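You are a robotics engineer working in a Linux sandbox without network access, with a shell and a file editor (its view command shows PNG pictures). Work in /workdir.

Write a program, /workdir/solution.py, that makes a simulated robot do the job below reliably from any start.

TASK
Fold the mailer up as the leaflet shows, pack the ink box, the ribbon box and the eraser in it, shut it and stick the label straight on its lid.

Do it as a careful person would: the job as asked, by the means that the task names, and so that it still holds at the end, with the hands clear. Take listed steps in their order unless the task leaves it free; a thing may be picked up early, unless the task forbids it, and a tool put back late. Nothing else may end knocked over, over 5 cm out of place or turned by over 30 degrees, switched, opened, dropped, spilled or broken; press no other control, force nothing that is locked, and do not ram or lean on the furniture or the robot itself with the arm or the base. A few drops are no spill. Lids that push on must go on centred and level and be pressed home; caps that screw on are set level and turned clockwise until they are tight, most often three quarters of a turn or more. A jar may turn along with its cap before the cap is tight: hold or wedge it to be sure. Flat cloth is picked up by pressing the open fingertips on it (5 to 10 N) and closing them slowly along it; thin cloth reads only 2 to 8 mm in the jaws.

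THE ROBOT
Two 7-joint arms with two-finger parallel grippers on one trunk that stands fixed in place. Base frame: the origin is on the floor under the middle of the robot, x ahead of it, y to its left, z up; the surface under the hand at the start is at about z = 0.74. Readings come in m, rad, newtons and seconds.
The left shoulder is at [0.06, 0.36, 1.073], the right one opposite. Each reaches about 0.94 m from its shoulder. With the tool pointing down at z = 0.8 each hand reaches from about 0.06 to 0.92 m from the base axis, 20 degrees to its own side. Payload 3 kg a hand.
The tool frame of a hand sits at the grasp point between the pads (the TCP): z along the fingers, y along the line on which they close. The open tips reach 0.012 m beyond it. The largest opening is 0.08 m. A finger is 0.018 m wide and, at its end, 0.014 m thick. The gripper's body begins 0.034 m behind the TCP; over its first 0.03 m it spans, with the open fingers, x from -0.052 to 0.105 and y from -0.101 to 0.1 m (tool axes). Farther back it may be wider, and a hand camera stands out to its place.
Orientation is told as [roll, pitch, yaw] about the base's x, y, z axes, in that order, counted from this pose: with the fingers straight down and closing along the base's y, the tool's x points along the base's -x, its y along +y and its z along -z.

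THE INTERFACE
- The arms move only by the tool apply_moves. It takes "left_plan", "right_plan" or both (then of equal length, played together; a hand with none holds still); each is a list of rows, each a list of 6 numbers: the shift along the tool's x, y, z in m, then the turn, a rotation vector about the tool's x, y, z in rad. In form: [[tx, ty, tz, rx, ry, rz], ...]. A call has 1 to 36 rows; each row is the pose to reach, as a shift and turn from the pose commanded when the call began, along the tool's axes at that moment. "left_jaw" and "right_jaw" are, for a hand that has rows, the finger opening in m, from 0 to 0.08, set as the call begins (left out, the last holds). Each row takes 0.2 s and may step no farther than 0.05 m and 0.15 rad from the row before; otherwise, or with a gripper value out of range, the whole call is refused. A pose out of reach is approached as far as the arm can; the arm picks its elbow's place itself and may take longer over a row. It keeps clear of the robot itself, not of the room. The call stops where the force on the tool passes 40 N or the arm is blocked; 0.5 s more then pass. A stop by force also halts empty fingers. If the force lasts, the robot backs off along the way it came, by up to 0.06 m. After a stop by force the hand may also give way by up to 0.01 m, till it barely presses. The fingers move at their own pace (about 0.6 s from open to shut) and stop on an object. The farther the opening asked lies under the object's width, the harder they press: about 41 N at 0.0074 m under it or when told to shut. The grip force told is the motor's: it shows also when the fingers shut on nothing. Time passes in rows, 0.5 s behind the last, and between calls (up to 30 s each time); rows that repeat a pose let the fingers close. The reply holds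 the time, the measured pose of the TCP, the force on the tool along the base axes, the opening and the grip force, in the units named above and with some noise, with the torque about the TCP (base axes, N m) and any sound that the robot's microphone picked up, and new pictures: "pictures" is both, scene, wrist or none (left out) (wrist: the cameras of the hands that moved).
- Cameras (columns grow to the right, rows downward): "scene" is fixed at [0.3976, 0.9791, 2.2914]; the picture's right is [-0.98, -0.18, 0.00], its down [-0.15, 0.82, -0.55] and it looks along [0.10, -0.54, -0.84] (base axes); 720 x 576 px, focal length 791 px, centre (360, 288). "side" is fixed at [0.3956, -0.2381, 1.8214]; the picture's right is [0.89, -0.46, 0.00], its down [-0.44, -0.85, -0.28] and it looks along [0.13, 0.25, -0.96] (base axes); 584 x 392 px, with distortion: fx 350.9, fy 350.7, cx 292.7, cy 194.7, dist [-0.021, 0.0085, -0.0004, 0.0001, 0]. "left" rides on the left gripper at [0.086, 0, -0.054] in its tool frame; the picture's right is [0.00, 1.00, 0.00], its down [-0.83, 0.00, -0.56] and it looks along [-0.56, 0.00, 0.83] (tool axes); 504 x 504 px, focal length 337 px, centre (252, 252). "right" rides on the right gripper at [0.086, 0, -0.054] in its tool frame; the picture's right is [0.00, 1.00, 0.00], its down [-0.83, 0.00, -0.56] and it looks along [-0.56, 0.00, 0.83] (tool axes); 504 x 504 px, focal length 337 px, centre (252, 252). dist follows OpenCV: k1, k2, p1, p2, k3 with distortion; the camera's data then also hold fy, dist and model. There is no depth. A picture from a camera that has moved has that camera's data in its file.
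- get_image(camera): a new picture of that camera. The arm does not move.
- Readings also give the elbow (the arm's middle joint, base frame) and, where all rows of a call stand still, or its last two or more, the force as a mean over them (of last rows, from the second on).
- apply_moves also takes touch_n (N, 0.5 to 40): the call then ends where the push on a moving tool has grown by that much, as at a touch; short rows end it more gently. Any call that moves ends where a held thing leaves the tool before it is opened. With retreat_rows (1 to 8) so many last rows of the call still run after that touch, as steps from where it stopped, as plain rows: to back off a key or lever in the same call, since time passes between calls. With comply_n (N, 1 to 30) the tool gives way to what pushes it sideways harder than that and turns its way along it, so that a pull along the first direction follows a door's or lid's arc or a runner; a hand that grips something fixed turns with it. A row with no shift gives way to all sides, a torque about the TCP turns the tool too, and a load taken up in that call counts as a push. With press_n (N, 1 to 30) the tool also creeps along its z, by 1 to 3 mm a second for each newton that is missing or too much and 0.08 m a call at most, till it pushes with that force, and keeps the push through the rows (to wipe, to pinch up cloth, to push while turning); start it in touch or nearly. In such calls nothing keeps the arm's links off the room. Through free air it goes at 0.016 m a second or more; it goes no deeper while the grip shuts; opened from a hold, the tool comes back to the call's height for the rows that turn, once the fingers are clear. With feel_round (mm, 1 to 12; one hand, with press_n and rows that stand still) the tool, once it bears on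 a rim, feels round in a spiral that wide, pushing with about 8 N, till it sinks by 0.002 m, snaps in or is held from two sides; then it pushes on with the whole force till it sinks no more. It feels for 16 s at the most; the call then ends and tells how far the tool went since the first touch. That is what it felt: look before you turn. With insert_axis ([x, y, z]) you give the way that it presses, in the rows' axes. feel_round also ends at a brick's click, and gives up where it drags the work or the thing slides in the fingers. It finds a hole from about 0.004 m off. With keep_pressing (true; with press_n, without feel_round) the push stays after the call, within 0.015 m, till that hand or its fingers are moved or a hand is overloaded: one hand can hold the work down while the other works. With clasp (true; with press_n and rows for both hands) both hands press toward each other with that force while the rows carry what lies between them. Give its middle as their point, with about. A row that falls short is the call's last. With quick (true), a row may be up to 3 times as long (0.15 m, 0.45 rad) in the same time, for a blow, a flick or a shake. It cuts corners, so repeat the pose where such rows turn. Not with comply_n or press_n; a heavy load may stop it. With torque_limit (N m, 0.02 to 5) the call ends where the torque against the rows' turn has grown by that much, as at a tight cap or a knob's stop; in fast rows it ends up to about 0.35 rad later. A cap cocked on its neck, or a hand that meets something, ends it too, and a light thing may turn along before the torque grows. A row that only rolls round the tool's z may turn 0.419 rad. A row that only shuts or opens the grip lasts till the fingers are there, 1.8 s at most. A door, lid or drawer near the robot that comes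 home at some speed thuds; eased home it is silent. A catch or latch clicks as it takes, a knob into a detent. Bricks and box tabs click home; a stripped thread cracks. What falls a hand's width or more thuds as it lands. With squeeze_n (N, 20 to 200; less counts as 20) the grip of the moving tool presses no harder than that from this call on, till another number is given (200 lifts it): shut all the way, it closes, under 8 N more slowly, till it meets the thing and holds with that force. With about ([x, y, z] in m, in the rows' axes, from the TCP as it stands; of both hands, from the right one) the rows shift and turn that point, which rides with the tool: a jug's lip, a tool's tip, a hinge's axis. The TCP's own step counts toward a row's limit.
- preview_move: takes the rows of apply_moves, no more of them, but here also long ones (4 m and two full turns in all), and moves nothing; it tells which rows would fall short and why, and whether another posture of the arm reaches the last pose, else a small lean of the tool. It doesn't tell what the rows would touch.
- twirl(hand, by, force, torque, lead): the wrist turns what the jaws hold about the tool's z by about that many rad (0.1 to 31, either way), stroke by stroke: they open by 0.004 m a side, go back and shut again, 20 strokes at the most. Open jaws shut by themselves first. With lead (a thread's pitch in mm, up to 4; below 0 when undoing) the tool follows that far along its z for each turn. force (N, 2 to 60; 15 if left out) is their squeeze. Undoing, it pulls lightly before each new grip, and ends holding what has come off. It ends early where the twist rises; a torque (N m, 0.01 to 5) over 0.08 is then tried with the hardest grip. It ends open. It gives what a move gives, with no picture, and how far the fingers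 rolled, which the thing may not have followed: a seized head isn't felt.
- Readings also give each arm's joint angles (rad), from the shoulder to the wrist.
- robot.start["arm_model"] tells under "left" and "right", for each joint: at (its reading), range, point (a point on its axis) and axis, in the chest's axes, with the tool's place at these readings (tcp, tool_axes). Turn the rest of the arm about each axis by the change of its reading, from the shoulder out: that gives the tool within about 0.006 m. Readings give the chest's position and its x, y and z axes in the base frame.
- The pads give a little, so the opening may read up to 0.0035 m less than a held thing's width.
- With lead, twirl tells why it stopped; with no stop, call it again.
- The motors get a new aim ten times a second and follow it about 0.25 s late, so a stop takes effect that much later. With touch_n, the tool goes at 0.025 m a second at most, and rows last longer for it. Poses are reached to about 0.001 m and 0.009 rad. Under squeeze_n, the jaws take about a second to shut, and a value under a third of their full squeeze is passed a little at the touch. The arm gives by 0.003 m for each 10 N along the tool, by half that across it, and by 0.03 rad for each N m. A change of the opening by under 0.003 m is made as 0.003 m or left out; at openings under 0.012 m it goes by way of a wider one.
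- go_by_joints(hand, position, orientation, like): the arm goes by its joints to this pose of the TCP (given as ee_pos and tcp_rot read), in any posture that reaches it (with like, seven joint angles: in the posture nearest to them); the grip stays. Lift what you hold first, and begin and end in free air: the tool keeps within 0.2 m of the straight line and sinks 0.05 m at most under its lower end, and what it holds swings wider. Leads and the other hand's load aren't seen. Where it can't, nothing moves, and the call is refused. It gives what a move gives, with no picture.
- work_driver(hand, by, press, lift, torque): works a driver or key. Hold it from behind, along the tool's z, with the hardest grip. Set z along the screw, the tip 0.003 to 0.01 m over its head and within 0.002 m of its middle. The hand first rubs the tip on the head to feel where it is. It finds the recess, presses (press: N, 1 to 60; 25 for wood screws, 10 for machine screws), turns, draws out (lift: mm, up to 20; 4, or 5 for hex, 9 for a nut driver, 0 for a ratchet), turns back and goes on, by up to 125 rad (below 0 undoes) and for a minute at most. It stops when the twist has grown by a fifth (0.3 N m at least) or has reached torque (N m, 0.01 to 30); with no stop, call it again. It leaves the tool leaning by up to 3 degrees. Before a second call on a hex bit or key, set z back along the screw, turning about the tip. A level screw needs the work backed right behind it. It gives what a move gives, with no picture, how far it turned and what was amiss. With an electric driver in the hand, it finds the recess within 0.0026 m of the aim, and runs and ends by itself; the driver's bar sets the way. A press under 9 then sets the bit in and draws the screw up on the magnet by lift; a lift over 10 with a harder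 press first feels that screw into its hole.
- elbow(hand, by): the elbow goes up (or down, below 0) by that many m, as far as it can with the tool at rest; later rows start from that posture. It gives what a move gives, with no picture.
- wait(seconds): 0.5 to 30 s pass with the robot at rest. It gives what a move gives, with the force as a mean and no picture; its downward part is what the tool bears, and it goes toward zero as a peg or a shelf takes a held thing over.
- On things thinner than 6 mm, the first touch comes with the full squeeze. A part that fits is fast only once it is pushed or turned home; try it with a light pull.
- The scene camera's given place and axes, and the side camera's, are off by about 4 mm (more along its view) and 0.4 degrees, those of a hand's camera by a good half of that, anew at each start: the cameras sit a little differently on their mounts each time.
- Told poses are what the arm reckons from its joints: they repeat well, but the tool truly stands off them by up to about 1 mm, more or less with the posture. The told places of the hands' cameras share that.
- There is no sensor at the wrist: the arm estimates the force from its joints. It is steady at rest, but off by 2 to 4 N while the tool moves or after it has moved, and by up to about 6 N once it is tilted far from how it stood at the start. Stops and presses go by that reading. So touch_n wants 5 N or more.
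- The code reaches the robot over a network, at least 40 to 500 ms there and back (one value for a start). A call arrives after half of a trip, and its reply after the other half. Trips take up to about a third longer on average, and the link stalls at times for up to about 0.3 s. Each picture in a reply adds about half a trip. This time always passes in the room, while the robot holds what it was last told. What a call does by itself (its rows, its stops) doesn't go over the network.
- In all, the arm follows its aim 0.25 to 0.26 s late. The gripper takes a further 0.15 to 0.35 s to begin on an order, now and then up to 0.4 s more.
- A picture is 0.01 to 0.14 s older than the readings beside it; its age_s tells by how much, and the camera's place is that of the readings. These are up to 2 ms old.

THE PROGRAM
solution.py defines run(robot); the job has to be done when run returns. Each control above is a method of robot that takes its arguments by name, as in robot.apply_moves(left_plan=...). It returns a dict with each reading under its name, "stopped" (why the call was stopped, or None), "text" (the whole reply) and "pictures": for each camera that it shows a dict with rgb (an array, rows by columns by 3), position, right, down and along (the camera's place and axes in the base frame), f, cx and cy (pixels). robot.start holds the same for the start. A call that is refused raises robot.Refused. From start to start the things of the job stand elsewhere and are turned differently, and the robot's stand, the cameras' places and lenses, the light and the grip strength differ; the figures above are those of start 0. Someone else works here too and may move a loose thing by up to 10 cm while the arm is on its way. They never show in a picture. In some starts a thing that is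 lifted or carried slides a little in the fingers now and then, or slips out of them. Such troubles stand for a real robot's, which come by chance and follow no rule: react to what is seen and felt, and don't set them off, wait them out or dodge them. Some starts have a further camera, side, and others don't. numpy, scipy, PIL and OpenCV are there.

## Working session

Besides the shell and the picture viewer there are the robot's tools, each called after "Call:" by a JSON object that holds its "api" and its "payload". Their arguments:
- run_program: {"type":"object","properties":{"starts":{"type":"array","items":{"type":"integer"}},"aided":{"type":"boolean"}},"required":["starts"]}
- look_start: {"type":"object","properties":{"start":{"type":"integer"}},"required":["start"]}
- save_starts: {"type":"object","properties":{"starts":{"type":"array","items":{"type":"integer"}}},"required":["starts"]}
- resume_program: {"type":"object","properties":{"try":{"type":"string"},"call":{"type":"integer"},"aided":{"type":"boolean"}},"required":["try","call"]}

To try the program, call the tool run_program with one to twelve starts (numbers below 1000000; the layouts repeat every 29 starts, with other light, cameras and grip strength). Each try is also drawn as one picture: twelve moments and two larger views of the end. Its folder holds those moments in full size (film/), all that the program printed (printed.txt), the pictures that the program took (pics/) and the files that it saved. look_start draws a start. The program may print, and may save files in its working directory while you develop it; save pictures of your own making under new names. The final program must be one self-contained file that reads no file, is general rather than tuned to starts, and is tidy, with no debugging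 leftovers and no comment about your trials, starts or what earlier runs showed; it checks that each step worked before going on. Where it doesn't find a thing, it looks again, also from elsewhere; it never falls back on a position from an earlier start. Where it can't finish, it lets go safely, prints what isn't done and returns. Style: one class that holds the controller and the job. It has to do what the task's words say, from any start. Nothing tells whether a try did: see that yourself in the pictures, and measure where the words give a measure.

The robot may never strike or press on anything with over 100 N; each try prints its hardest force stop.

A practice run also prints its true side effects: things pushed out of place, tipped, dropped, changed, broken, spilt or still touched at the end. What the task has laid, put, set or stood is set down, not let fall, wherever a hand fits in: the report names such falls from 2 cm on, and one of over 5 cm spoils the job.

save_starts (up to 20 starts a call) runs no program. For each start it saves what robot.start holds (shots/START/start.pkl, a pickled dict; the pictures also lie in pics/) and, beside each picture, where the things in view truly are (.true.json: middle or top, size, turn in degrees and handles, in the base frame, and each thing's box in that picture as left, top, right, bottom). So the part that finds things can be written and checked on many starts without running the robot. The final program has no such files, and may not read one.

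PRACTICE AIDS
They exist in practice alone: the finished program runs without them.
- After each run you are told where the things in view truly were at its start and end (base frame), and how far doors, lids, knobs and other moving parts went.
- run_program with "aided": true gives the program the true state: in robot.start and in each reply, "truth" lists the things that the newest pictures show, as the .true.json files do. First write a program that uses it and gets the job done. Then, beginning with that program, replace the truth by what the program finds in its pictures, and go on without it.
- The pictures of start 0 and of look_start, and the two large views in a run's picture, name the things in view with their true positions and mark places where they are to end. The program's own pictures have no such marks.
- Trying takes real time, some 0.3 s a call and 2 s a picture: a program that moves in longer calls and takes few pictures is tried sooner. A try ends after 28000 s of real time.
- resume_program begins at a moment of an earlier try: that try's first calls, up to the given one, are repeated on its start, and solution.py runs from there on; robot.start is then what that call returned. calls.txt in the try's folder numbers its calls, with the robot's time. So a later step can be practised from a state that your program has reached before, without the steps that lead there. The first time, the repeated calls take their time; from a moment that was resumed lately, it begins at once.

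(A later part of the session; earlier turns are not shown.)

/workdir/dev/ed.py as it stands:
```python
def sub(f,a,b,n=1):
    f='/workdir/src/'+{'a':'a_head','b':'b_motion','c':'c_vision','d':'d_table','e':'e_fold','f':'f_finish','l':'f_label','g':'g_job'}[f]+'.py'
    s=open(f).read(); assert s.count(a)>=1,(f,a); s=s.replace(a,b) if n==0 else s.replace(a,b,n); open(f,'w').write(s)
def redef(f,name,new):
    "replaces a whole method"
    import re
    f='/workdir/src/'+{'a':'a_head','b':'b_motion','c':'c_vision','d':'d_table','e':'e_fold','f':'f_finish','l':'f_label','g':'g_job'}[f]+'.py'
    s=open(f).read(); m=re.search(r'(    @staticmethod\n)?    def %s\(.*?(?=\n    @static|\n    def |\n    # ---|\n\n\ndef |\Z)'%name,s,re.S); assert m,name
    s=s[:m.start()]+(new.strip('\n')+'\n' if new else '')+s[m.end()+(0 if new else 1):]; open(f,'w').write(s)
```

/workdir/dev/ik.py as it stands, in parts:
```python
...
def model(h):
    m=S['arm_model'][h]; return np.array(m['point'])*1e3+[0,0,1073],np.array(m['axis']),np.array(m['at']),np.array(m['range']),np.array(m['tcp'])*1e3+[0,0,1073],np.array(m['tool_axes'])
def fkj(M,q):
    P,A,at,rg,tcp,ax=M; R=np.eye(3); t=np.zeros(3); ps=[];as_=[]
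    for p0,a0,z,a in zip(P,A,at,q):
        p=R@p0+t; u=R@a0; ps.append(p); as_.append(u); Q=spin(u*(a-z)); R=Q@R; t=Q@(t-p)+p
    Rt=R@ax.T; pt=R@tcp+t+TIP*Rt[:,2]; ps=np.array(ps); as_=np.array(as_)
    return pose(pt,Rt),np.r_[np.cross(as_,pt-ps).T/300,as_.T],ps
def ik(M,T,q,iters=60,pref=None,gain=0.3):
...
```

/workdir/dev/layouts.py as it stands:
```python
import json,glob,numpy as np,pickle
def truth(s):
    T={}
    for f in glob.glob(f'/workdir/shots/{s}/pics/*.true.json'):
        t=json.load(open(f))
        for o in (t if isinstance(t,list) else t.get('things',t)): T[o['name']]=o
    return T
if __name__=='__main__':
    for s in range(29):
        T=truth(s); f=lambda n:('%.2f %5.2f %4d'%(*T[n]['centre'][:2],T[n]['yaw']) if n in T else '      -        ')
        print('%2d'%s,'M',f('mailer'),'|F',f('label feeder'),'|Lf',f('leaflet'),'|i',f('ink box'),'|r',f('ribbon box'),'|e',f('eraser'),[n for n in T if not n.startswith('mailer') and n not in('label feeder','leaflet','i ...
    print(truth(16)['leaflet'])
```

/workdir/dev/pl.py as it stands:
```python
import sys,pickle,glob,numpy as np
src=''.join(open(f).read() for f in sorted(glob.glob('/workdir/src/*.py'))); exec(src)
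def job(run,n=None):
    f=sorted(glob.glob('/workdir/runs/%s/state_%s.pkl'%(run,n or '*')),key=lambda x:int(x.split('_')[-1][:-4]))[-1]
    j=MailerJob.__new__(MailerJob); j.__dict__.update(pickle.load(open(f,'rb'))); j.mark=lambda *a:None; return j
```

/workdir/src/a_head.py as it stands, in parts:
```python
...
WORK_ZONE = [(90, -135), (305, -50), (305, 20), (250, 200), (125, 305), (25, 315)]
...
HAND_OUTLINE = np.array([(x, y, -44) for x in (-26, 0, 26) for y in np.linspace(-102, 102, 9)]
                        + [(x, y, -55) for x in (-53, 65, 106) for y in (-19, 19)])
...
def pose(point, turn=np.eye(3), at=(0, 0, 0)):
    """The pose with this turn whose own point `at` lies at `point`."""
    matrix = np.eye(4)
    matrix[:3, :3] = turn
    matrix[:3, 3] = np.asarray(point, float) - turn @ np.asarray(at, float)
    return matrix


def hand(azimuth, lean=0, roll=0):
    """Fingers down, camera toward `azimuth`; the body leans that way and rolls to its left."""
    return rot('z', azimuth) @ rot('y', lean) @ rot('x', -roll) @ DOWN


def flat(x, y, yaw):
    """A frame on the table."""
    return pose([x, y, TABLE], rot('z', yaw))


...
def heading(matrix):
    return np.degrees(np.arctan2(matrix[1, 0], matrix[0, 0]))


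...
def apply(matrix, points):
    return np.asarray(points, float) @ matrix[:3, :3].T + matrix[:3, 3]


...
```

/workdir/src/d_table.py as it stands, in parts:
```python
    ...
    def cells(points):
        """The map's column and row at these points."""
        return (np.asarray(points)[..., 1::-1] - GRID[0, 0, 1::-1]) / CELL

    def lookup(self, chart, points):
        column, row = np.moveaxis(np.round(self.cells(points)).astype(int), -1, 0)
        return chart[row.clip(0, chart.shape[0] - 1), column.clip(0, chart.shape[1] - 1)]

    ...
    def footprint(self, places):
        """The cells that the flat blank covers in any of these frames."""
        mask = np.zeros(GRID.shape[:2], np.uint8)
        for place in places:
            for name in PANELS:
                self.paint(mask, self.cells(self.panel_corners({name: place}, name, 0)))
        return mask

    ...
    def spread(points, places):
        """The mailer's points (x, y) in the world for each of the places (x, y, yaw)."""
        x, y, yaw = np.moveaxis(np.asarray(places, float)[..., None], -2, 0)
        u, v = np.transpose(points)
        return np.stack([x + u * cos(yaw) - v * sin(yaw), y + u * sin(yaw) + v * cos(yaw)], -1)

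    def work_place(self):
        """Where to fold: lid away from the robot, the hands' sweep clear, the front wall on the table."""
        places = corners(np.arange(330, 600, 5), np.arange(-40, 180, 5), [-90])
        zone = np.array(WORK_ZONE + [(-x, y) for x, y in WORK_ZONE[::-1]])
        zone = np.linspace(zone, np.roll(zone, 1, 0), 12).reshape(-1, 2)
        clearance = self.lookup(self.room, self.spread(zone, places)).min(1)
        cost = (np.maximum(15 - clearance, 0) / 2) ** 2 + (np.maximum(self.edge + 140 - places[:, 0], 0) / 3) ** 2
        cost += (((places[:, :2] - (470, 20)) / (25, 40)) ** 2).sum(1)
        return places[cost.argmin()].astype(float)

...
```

```bash
cd /workdir; for r in 2 14 24 26; do echo == $r; grep "reach" runs/111_start$r/log.txt | sed 's/ [A-Za-z]*=-\?[0-9]*//g; s/hand out of reach, approached as far as the arm can//' | cut -c1-330 | head -8; done; grep -n "^\[2[1-4][0-9]\]" runs/111_start2/log.txt | sed 's/ [A-Za-z]*=-\?[0-9]*//g' | cut -c1-150 | sed -n 1,36p
```

```text
== 2
[264] 570s approach.travel L(-125.1,90.6,109.7) F(0,0,-2) o70.0 q1.4,1.4,1.0 M(0,-0,1 y-0 t0) | left : row 1 (row 1: joint 4 at its end (1 is at the shoulder); short by 0.015 m and 0.0 rad)
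[277] 589s approach.travel L(-125.9,91.1,109.7) F(-1,1,-2) o70.0 q1.5,1.5,1.1 M(21,-22,1 y4 t0) | left : row 1 (row 1: joint 4 at its end (1 is at the shoulder); short by 0.009 m and 0.0 rad)
[290] 609s approach.travel L(-126.6,99.3,109.9) F(-0,-0,-1) o70.0 q1.5,1.6,1.4 M(6,-3,1 y-1 t0) | left : row 1 (row 1: joint 4 at its end (1 is at the shoulder); short by 0.008 m and 0.0 rad)
[303] 629s approach.travel L(-127.6,91.2,109.9) F(1,0,-1) o70.0 q1.4,1.4,1.0 M(2,-0,1 y0 t0) | left : row 1 (row 1: joint 4 at its end (1 is at the shoulder); short by 0.014 m and 0.0 rad)
== 14
[70] 135s overview.travel L(261.4,-170.6,36.9) F(1,1,-0) o79.9 q0.2,-0.9,0.0 M(90,-148,2 y19 t0)  | left : row 1 (row 1: joint 4 at its end (1 is at the shoulder); short by 0.007 m and 0.0 rad)
[72] 138s recover.let_go L(261.4,-170.4,38.8) F(2,0,-1) o79.9 q0.4,-0.9,0.0 M(90,-148,2 y19 t0)  | left : row 1 (row 1: joint 4 at its end (1 is at the shoulder); short by 0.015 m and 0.0 rad)
== 24
[365] 768s fold_side.let_go R(66.7,-51.7,35.7) F(-1,1,1) o42.6 q0.3,0.2,0.1 M(-0,1,1 y-0 t0) | right : row 2 (row 2: the arm would meet the other arm; short by 0.018 m and 0.0 rad)
[447] 924s drag.travel R(358.1,-149.1,112.8) F(1,1,1) o0.0 q1.6,1.3,1.9 M(-1,0,1 y-0 t0) | right : row 5 (row 5: joint 2, 4 at its end (1 is at the shoulder); short by 0.02 m and 0.0 rad)
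[451] 931s locate.travel R(358.7,-149.3,202.9) F(1,3,0) o80.0 q1.0,0.7,1.6 M(-1,0,1 y-0 t0) | right : row 1 (row 1: the arm would meet the robot's body; short by 0.007 m and 0.0 rad)
[470] 963s drag.travel R(361.3,-148.2,112.2) F(-1,2,3) o0.0 q1.6,1.3,1.9 M(1,0,1 y-0 t0) | right : row 5 (row 5: joint 2, 4 at its end (1 is at the shoulder); short by 0.02 m and 0.0 rad)
[474] 970s locate.travel R(362.0,-148.1,200.5) F(0,1,1) o79.7 q1.1,0.7,1.6 M(1,0,1 y-0 t0) | right : row 1 (row 1: the arm would meet the robot's body; short by 0.009 m and 0.0 rad)
[493] 1005s drag.travel R(361.4,-148.6,112.0) F(0,2,-0) o0.0 q1.6,1.3,1.9 M(1,-0,1 y-0 t0) | right : row 5 (row 5: joint 2, 4 at its end (1 is at the shoulder); short by 0.02 m and 0.0 rad)
[497] 1011s locate.travel R(361.4,-148.3,201.3) F(-1,2,-0) o80.0 q1.1,0.7,1.6 M(1,-0,1 y-0 t0) | right : row 1 (row 1: the arm would meet the robot's body; short by 0.008 m and 0.0 rad)
[517] 1045s drag.travel R(361.3,-147.7,112.0) F(-0,3,2) o0.0 q1.6,1.3,1.9 M(2,-0,1 y-0 t0) | right : row 5 (row 5: joint 2, 4 at its end (1 is at the shoulder); short by 0.02 m and 0.0 rad)
== 26
[59] 125s slide_blank.travel L(-157.5,-52.5,118.6) F(-1,-0,0) o0.0 q-1.1,-1.0,1.1 M(-3,-3,2 y-1 t0)  | left : row 2 (row 2: the arm would meet the robot's body; short by 0.01 m and 0.087 rad)
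[214] 427s recover.let_go L(-185.7,-77.2,19.8) F(-1,1,-1) o20.1 q-0.2,-1.1,0.3 M(-28,-4,1 y-0 t0)  | left : row 1 (row 1: joint 4 at its end (1 is at the shoulder); short by 0.014 m and 0.0 rad)
211:[210] 455s approach.travel L(-136.8,-56.7,190.4) F(-1,-1,-0) o0.0 q1.2,1.2,1.3 M(0,0,2 y1 t0)
212:[211] 456s travel.straighten L(-136.8,-57.6,189.1) F(-1,0,-2) o0.0 q1.1,1.1,1.2 M(0,0,2 y1 t0)
213:[212] 459s approach.travel L(-30.9,-105.6,100.9) F(-2,-0,-0) o0.0 q1.6,1.5,1.0 M(0,0,2 y1 t0)
214:[213] 461s approach.travel R(251.2,-1.0,110.3) F(1,2,2) o69.7 q-0.1,0.1,0.3 M(0,0,2 y1 t0)
215:[214] 462s travel.straighten R(252.1,-1.7,109.7) F(-1,1,0) o69.7 q0.0,0.1,0.3 M(0,0,2 y1 t0)
216:[215] 465s approach.travel R(178.0,-0.3,10.0) F(0,1,1) o69.7 q0.1,0.0,0.1 M(0,0,2 y1 t0)
217:[216] 467s feel.nudge R(178.0,-0.4,3.7) F(-1,-1,3) o69.5 q0.1,0.0,0.0 M(0,0,2 y1 t0)
218:[217] 469s feel.nudge R(178.0,-0.4,3.4) F(0,-4,14) o69.5 q0.1,0.0,0.0 M(0,0,2 y1 t0)
219:[218] 471s feel.nudge R(178.1,-0.3,3.2) F(2,-6,26) o69.5 q0.1,0.0,0.0 M(0,0,2 y1 t0)
220:[219] 472s hold_down.nudge R(178.0,-0.3,3.2) F(3,-4,26) o69.5 q0.1,0.0,0.0 M(0,0,2 y1 t0)
221:[220] 477s attempt.crease_front L(-30.0,-39.2,41.8) F(-1,-4,0) o0.0 q1.9,1.6,1.0 M(0,2,1 y-0 t0)
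222:[221] 479s attempt.crease_front L(-29.9,-26.3,32.6) F(-1,-5,3) o0.0 q1.9,1.7,1.0 M(0,2,1 y-0 t0)
223:[222] 481s attempt.crease_front L(-29.8,-22.3,29.7) F(-0,-6,9) o0.0 q1.9,1.7,1.0 M(0,3,1 y-0 t0)
224:[223] 483s attempt.crease_front L(-29.7,-20.1,27.3) F(1,-8,13) o0.0 q1.9,1.7,1.0 M(0,3,1 y-0 t0)
225:[224] 484s attempt.crease_front L(-29.6,-18.7,25.4) F(0,-9,16) o0.0 q1.9,1.7,1.0 M(0,3,1 y-0 t0)
226:[225] 486s attempt.crease_front L(-29.5,-17.8,23.8) F(-2,-9,19) o0.0 q1.9,1.7,1.0 M(0,3,1 y-0 t0)
227:[226] 489s attempt.crease_front L(-29.7,-104.2,99.7) F(-1,0,-2) o0.0 q1.6,1.4,1.0 M(0,3,2 y-0 t0)
228:[227] 491s crease_front.lift R(177.1,-0.0,7.1) F(-0,1,-0) o69.7 q0.1,0.0,0.1 M(0,2,2 y-0 t0)
229:[228] 493s lift.settle R(177.3,-0.5,93.7) F(1,1,-0) o69.7 q0.2,0.1,0.3 M(0,2,2 y-0 t0)
230:[229] 497s watch.travel L(-144.2,40.1,246.8) F(-2,-0,-1) o79.9 q0.8,0.6,1.0 M(0,2,2 y-0 t0)
231:[230] 499s travel.straighten L(-144.8,40.2,246.3) F(-1,-0,-1) o79.9 q0.3,0.2,0.9 M(0,2,2 y-0 t0)
232:[231] 500s watch.travel L(-143.7,40.0,246.4) F(-1,-0,-1) o79.9 q0.3,0.2,0.9 M(0,2,2 y-0 t0)
233:[232] 502s watch.travel R(144.7,40.1,246.9) F(-1,1,1) o79.6 q0.2,0.1,0.8 M(0,2,2 y-0 t0)
234:[233] 503s watch.travel R(144.5,40.0,246.6) F(-1,0,1) o79.6 q0.2,0.1,0.8 M(0,2,2 y-0 t0)
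235:[234] 504s watch.look L(-143.9,40.0,246.4) F(-1,-1,-1) o79.9 q0.3,0.2,0.9 R(144.6,40.0,246.6) F(-1,0,1) o79.6 q0.2,0.1,0.8 M(0,2,2 y-0 t0)
236:[235] 506s approach.travel L(-200.9,89.7,199.4) F(-0,-0,-2) o50.0 q0.1,0.3,0.6 M(1,0,2 y0 t0)
237:[236] 507s approach.travel L(-200.8,89.6,199.3) F(-0,-0,-2) o50.0 q0.1,0.3,0.6 M(1,0,2 y0 t0)
238:[237] 508s approach.travel R(178.5,0.6,110.0) F(-1,1,1) o69.7 q0.2,0.1,0.4 M(1,0,2 y0 t0)
239:[238] 510s approach.travel R(178.6,1.6,9.7) F(-1,2,1) o69.7 q0.1,-0.1,0.1 M(1,0,2 y0 t0)
240:[239] 513s feel.nudge R(177.9,1.5,3.6) F(1,0,6) o69.7 q0.1,-0.1,0.0 M(-0,0,2 y0 t0)
241:[240] 515s feel.nudge R(177.9,1.5,3.2) F(5,-4,27) o69.7 q0.1,-0.1,0.0 M(-0,0,2 y0 t0)
242:[241] 517s hold_down.nudge R(177.8,1.5,3.3) F(1,-1,25) o69.7 q0.1,-0.1,0.0 M(-0,0,2 y0 t0)
243:[242] 520s attempt.fold_ears L(-121.2,59.1,23.4) F(-2,-0,-2) o50.0 q0.0,1.5,0.5 M(-0,0,2 y0 t0)
244:[243] 525s attempt.fold_ears L(-42.1,35.3,20.3) F(-1,-1,-0) o50.0 q-0.4,0.8,0.1 M(-0,0,2 y0 t0)
245:[244] 526s attempt.fold_ears L(-42.2,35.4,20.4) F(-1,-1,-0) o50.0 q-0.4,0.8,0.1 M(-0,0,2 y0 t0)
246:[245] 528s attempt.fold_ears L(-89.6,-5.2,90.2) F(-1,-1,-2) o50.0 q-1.7,0.5,0.2 M(-0,0,2 y0 t0)
```

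```bash
cd /workdir; python3 - <<'E'
from PIL import Image
import glob
W=Image.new('RGB',(1500,800))
k=0
for r in (2,14,26):
    fs=sorted(glob.glob(f'runs/111_start{r}/film/*.png'))
    for j,f in enumerate((fs[0],fs[-1])):
        i=Image.open(f).convert('RGB'); print(i.size); i=i.resize((500,int(500*i.height/i.width))); W.paste(i,(500*k,400*j))
    k+=1
W.save('tmp/a.png')
E
```

```text
(640, 400)
(640, 400)
(640, 400)
(640, 400)
(640, 400)
(640, 400)
```

View /workdir/tmp/a.png

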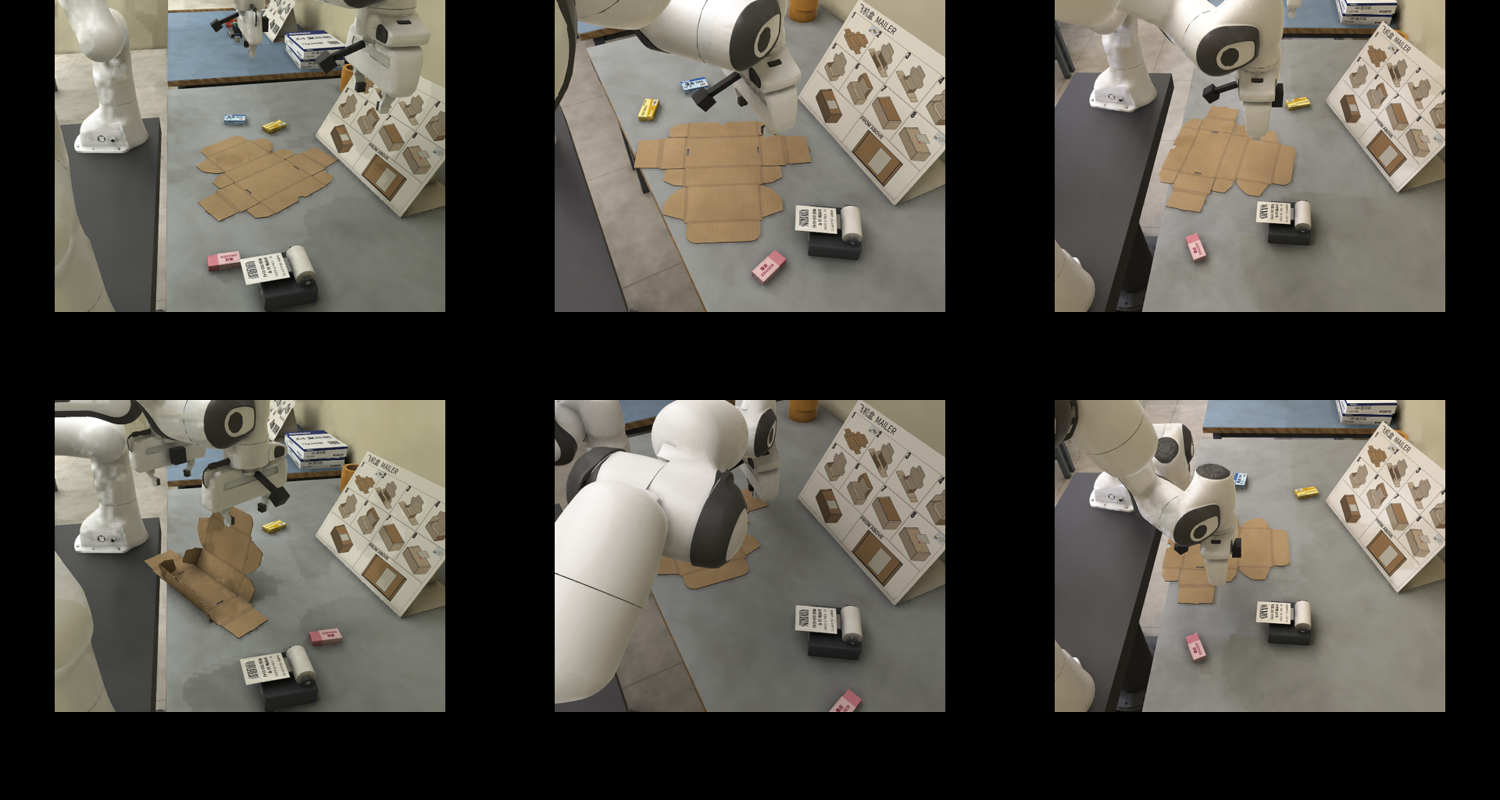

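```bash
cd /workdir; grep "^\[2\(4[5-9]\|5[0-9]\|6[0-6]\)\]" runs/111_start2/log.txt | sed 's/ \(lid\|tuck\|R[a-z]*\)=-\?[0-9]*//g' | cut -c1-170; cat runs/111_start2/marks.txt | tail -8 | cut -c1-150; cd dev; python3 - <<'E'
from pl import *
import glob
for r in ('111_start2','111_start26','111_start14','111_start24'):
    for f in sorted(glob.glob(f'/workdir/runs/{r}/state_*.pkl'),key=lambda x:int(x.split('_')[-1][:-4]))[:14]:
        n=f.split('_')[-1][:-4]; j=job(r,n)
        if j.base is not None: print(r,n,j.base[:2,3].round(),round(heading(j.base)),j.edge, j.work_place() if j.room is not None else '')
E
```

```text
[245] 528s attempt.fold_ears L(-89.6,-5.2,90.2) F(-1,-1,-2) o50.0 q-1.7,0.5,0.2 M(-0,0,2 y0 t0) Lbe=79 Lfe=-14
[246] 531s attempt.fold_ears L(-91.2,-59.9,20.5) F(0,0,-2) o70.0 q-0.9,1.4,0.4 M(-0,0,2 y0 t0) front=87 Lbe=79 Lfe=-14
[247] 536s attempt.fold_ears L(-30.5,-25.2,20.5) F(-2,0,-1) o70.0 q-0.9,1.2,0.4 M(-0,1,2 y0 t0) back=63 front=85 Lbe=79 Lfe=146
[248] 539s attempt.fold_ears L(-71.6,-21.5,90.3) F(-1,1,-1) o70.0 q-1.6,0.8,0.4 M(-0,1,2 y0 t0) front=80 Lbe=79 Lfe=76
[249] 540s fold_ears.lift R(177.9,1.4,5.6) F(0,1,-1) o69.7 q0.1,-0.1,0.0 M(-0,0,2 y0 t0) front=80 Lbe=79 Lfe=76
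[250] 543s lift.settle R(178.5,0.9,93.1) F(0,1,-0) o69.7 q0.2,0.1,0.3 M(-0,0,2 y0 t0) front=80 Lbe=79 Lfe=76
[251] 546s watch.travel L(-143.6,40.5,246.8) F(-2,-0,-1) o79.9 q-2.2,0.7,1.1 M(-0,0,2 y0 t0) front=80
[252] 552s travel.straighten L(-144.6,39.6,246.2) F(-1,2,-2) o79.9 q-0.0,-0.0,0.9 M(-4,-73,1 y29 t0) front=80 MOVED mailer [-73.   3.  -1.] 29
[253] 553s watch.travel L(-144.1,40.4,246.2) F(-0,2,-2) o79.9 q-0.0,-0.0,0.9 M(-4,-73,1 y29 t0) front=80
[254] 555s watch.travel R(144.6,41.0,246.5) F(0,1,-1) o79.6 q0.3,0.1,0.8 M(-4,-73,1 y29 t0) back=62 Lbe=79
[255] 556s watch.travel R(144.3,40.9,246.2) F(-0,1,-0) o79.6 q0.3,0.1,0.8 M(-4,-73,1 y29 t0) back=62 Lbe=79
[256] 557s watch.look L(-144.0,40.4,246.2) F(-1,1,-2) o79.9 q-0.0,-0.0,0.9 R(144.2,41.0,246.3) F(-0,1,-0) o79.6 q0.3,0.1,0.8 M(-4,-73,1 y29 t0) back=62 Lbe=79
[257] 559s watch.travel L(-145.0,40.0,246.2) F(-1,-0,-1) o79.9 q-0.0,-0.0,0.9 M(-7,-66,1 y26 t0) back=62 Lbe=79
[258] 560s watch.travel R(144.2,40.1,246.2) F(-1,1,-1) o79.6 q0.3,0.1,0.8 M(-7,-66,1 y26 t0) back=62 Lbe=79
[259] 561s watch.look L(-145.0,40.1,246.2) F(-1,-0,-1) o79.9 q-0.0,-0.0,0.9 R(144.2,40.1,246.2) F(-0,1,-1) o79.6 q0.3,0.1,0.8 M(-7,-66,1 y26 t0) back=62 Lbe=79
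[260] 564s approach.travel R(205.8,86.8,199.8) F(0,1,1) o49.7 q0.2,0.3,0.7 M(0,-0,1 y-0 t0) Lbe=79
[261] 565s approach.travel R(199.8,90.0,200.2) F(-1,0,0) o49.7 q0.2,0.2,0.7 M(0,-0,1 y-0 t0) Lbe=79
[262] 568s approach.travel L(-118.7,104.1,110.1) F(0,0,-0) o70.0 q1.4,1.4,0.9 M(0,-0,4 y-0 t3) back=62 Lbe=79 Lfe=76
[263] 569s travel.straighten L(-117.7,103.8,109.5) F(0,0,-2) o70.0 q1.1,1.1,0.6 M(0,-0,4 y-0 t3) back=62 Lbe=79 Lfe=76
[264] 570s approach.travel L(-125.1,90.6,109.7) F(0,0,-2) o70.0 q1.4,1.4,1.0 M(0,-0,1 y-0 t0) back=62 Lbe=79 Lfe=76 | left hand out of reach, approached as far as the arm
[265] 572s recover.let_go L(-125.0,90.7,109.7) F(0,0,-2) o79.9 q1.4,1.4,1.0 M(0,-0,1 y-0 t0) back=62 Lbe=79 Lfe=76
[266] 574s recover.let_go L(-126.1,91.2,179.6) F(-0,0,-2) o79.9 q1.2,1.2,1.4 M(0,-0,1 y-0 t0) back=62 Lbe=79 Lfe=76
[256] 557s inspect 0.03 front=29 back=50 lid=46 tuck=-108 Lfe=21 Lbe=62 |  M(-7,-66,1 y26 t0) back=62 Lbe=79 lid=13 Rbe=-1 Rfe=-14 tuck=1
[259] 561s inspect 0.65 front=81 back=60 lid=26 tuck=-51 Lfe=66 Lbe=82 |  M(0,-0,1 y-0 t0) back=62 Lbe=79 lid=13 Rbe=-1 Rfe=-14 tuck=1
[259] 561s ok  M(0,-0,1 y-0 t0) back=62 Lbe=79 lid=13 Rbe=-1 Rfe=-14 tuck=1
[272] 581s inspect 0.89 front=81 back=62 lid=13 tuck=-0 Rfe=-14 Rbe=-2 |  M(1,-0,1 y0 t0) Lbe=79 Lfe=76 lid=13 Rbe=-1 Rfe=-14 tuck=1
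[285] 600s inspect 0.90 front=81 back=59 lid=14 tuck=0 Rfe=-13 Rbe=-1 |  M(1,-0,1 y1 t0) Lbe=79 Lfe=76 Lw=-1 lid=13 Rbe=-1 Rfe=-14 tuck=1
[298] 621s inspect 0.91 front=81 back=60 lid=14 tuck=1 Rfe=-14 Rbe=-2 |  M(2,-0,1 y0 t0) Lbe=79 Lfe=76 Lw=-1 lid=13 Rbe=-1 Rfe=-14 tuck=1
[311] 641s inspect 0.91 front=81 back=59 lid=14 tuck=1 Rfe=-14 Rbe=-2 |  M(2,0,1 y0 t0) Lbe=79 Lfe=76 Lw=-1 lid=13 Rbe=-1 Rfe=-14 tuck=1
[311] 641s work()  M(2,0,1 y0 t0) Lbe=79 Lfe=76 Lw=-1 lid=13 Rbe=-1 Rfe=-14 tuck=1
111_start2 10 [474.  53.] 28 None 
111_start2 36 [474.  54.] 28 195.0 [355.  80. -90.]
111_start2 62 [418.  35.] -6 195.0 [355.  80. -90.]
111_start2 86 [379.  79.] -85 190.0 [355.  80. -90.]
111_start2 109 [354.  79.] -90 195.0 [355.  80. -90.]
111_start2 166 [356.  80.] -89 195.0 [355.  80. -90.]
111_start2 209 [356.  80.] -89 195.0 [355.  80. -90.]
111_start2 234 [358.  81.] -89 195.0 [355.  80. -90.]
111_start2 256 [352.  82.] -86 195.0 [355.  80. -90.]
111_start2 259 [285.  84.] -60 195.0 [355.  80. -90.]
111_start2 272 [285.  85.] -60 195.0 [355.  80. -90.]
111_start2 285 [275.  57.] -57 195.0 [355.  80. -90.]
111_start2 298 [275.  52.] -58 195.0 [355.  80. -90.]
111_start2 311 [275.  52.] -58 195.0 [355.  80. -90.]
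111_start26 11 [336.  83.] -101 None 
111_start26 34 [349.  91.] -89 245.0 [470.  20. -90.]
111_start26 57 [310.  90.] -89 230.0 [470.  15. -90.]
111_start26 82 [310.  98.] -89 245.0 [470.  20. -90.]
111_start26 92 [310.  98.] -89 245.0 [470.  20. -90.]
111_start26 102 [310.  98.] -89 245.0 [470.  20. -90.]
111_start26 125 [334.  77.] -89 245.0 [470.  20. -90.]
111_start26 156 [334.  77.] -89 245.0 [470.  15. -90.]
111_start26 177 [326.  80.] -90 245.0 [470.  20. -90.]
111_start26 200 [326.  80.] -90 245.0 [465.  20. -90.]
111_start26 216 [323.  82.] -90 245.0 [465.  20. -90.]
111_start14 11 [489. 110.] 155 None 
111_start14 58 [490. 110.] 155 295.0 [435. -35. -90.]
111_start14 74 [488. 112.] 155 295.0 [435. -35. -90.]
111_start24 11 [ 350. -106.] -74 None 
111_start24 46 [ 350. -106.] -74 195.0 [365.  30. -90.]
111_start24 69 [ 350. -100.] -81 195.0 [365.  30. -90.]
111_start24 94 [365.  29.] -89 195.0 [365.  60. -90.]
111_start24 151 [367.  29.] -89 195.0 [365.  35. -90.]
111_start24 192 [367.  29.] -88 195.0 [365.  35. -90.]
111_start24 216 [369.  29.] -89 195.0 [365.  35. -90.]
111_start24 238 [369.  29.] -89 195.0 [365.  35. -90.]
111_start24 261 [369.  29.] -89 195.0 [365.  35. -90.]
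111_start24 306 [369.  29.] -89 195.0 [365.  35. -90.]
111_start24 320 [369.  48.] -89 195.0 [365.  35. -90.]
111_start24 361 [369.  48.] -89 195.0 [365.  35. -90.]
111_start24 375 [372.  49.] -89 195.0 [365.  35. -90.]
111_start24 394 [372.  48.] -89 195.0 [365.  35. -90.]
```

```bash
cd /workdir/dev; cat > t1.py <<'E'
from ik import *
M=model('left')
for q4 in (2.8,2.9,3.0,3.04):
    F,J,ps=fkj(M,[0,0,0,q4,0,0.5,0]); print(q4,np.linalg.norm(ps[5]-ps[1]).round(),ps[1].round(),(ps[6]-ps[5]).round(),apply(np.linalg.inv(F),ps[5]).round())
# swing of joint interpolation
for tgt in ((400,222,986),(500,250,986),(330,215,930),(480,380,1040)):
  T=pose(tgt,hand(90)); q0,e,m,_=ik(M,T,[0,.2,.2,2.4,0,.6,-1],60,pref=np.array([0,.2,.2,2.4,0,.6,-1]))
  o=''
  for sg in(1,-1):
    q=q0.copy(); marks=[.6,1,1.5,2,2.4]
    for i in range(600):
        F,J,ps=fkj(M,q); n=np.linalg.svd(J)[2][-1]
        if i==0: prev=n*np.sign(n[2])*sg
        n*=np.sign(n@prev); prev=n; q=ik(M,T,q+.02*n,2,gain=0)[0]
        if marks and abs(q[2]-q0[2])>marks[0]:
            P=np.array([apply(fkj(M,q0+(q-q0)*t)[0],HAND_OUTLINE.tolist()+[[0,0,0]]) for t in np.linspace(0,1,15)])
            o+=' [%.1f: xy %d dz %d]'%(sg*marks.pop(0),np.linalg.norm((P-P[0])[...,:2],axis=2).max(),(P[...,2].min()-P[0,:,2].min()))
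  print(tgt,q0.round(1),o)
E
python3 t1.py
```

```text
2.8 289.0 [  60.  360. 1073.] [  70.    0. -120.] [  88.   -0. -219.]
2.9 257.0 [  60.  360. 1073.] [  58.    0. -126.] [  88.   -0. -219.]
3.0 225.0 [  60.  360. 1073.] [  45.    0. -131.] [  88.   -0. -219.]
3.04 211.0 [  60.  360. 1073.] [  40.    0. -133.] [  88.   -0. -219.]
(400, 222, 986) [ 0.2 -0.5  0.2  2.7  0.1  0.9 -1.3]  [0.6: xy 1 dz 0] [1.0: xy 24 dz 0] [-0.6: xy 0 dz 0] [-1.0: xy 3 dz 0]
(500, 250, 986) [ 0.1 -0.2  0.2  2.5  0.   0.8 -1.4]  [0.6: xy 1 dz 0] [1.0: xy 5 dz 0] [-0.6: xy 0 dz 0] [-1.0: xy 2 dz 0]
(330, 215, 930) [ 0.3 -0.6  0.2  3.   0.2  0.7 -1.2]  [0.6: xy 0 dz 0] [1.0: xy 9 dz 0] [-0.6: xy 1 dz 0] [-1.0: xy 2 dz 0]
(480, 380, 1040) [-0.  -0.4 -0.   2.5 -0.   1.  -1.6]  [0.6: xy 1 dz 0] [1.0: xy 9 dz 0] [-0.6: xy 1 dz 0] [-1.0: xy 12 dz 0]
```

```bash
cd /workdir/dev; python3 - <<'E'
from ed import *
sub('d','''        zone = np.linspace(zone, np.roll(zone, 1, 0), 12).reshape(-1, 2)
''','''        zone = np.linspace(zone, np.roll(zone, 1, 0), 12).reshape(-1, 2)
        zone = np.r_[zone, 0.8 * zone, 0.6 * zone]
''')
E
cat > t2.py <<'E'
from pl import *
import glob,re
from PIL import Image,ImageDraw
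W=Image.new('RGB',(1740,1140)); k=0
for s in range(29):
    rs=[r for r in sorted(glob.glob('/workdir/runs/*_start%d'%s)) if int(r.split('/')[-1][:3]) in(99,104,108,111)]
    if not rs: print(s,'none'); continue
    r=rs[-1].split('/')[-1]
    for f in sorted(glob.glob(f'/workdir/runs/{r}/state_*.pkl'),key=lambda x:int(x.split('_')[-1][:-4])):
        j=job(r,f.split('_')[-1][:-4])
        if j.room is not None: break
    p=j.work_place()
    zone = np.array(WORK_ZONE + [(-x, y) for x, y in WORK_ZONE[::-1]]); z=np.linspace(zone, np.roll(zone, 1, 0), 12).reshape(-1, 2)
    print(s,p,'edge',j.edge,'clear',j.lookup(j.room,j.spread(z,p)).min().round())
    im=np.dstack([(j.room>0)*200,(j.footing>0)*200,200-150*j.footprint([flat(*p)])]).astype(np.uint8).copy()
    cv2.polylines(im,[j.cells(j.spread(zone,p)).astype(np.int32)],True,(255,0,0))
    i=Image.fromarray(im[::-1,::-1]); ImageDraw.Draw(i).text((3,3),str(s),fill=(255,255,0)); W.paste(i,(290*(k%6),190*(k//6))); k+=1
W.crop((0,0,1740,950)).save('/workdir/tmp/a.png')
E
python3 t2.py
```

```text
0 [485.  50. -90.] edge 345.0 clear 16.0
1 [375.  60. -90.] edge 195.0 clear 14.0
2 [355.  80. -90.] edge 195.0 clear 15.0
3 [530. 140. -90.] edge 395.0 clear 15.0
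4 [370.   5. -90.] edge 245.0 clear 5.0
5 [365. 150. -90.] edge 240.0 clear 10.0
6 [480. 125. -90.] edge 345.0 clear 10.0
7 [380.  15. -90.] edge 240.0 clear 10.0
8 [450.  95. -90.] edge 295.0 clear 14.0
9 [470.  55. -90.] edge 290.0 clear 15.0
10 [480.  85. -90.] edge 340.0 clear 14.0
11 [480.  20. -90.] edge 340.0 clear 28.0
12 [460.  85. -90.] edge 295.0 clear 15.0
13 [435.  25. -90.] edge 295.0 clear 15.0
14 [440. 135. -90.] edge 295.0 clear 15.0
15 [480.  20. -90.] edge 340.0 clear 22.0
16 [465.  60. -90.] edge 295.0 clear 15.0
17 [460.  45. -90.] edge 300.0 clear 15.0
18 [470.  20. -90.] edge 290.0 clear 40.0
19 [485.  20. -90.] edge 345.0 clear 61.0
20 [485.  75. -90.] edge 345.0 clear 16.0
21 [450.  20. -90.] edge 295.0 clear 15.0
22 [430.  25. -90.] edge 240.0 clear 15.0
23 [455. 145. -90.] edge 295.0 clear 15.0
24 [365.  30. -90.] edge 195.0 clear 15.0
25 [470.  20. -90.] edge 295.0 clear 27.0
26 [415. 170. -90.] edge 245.0 clear 14.0
27 [375. 100. -90.] edge 195.0 clear 14.0
28 none
```

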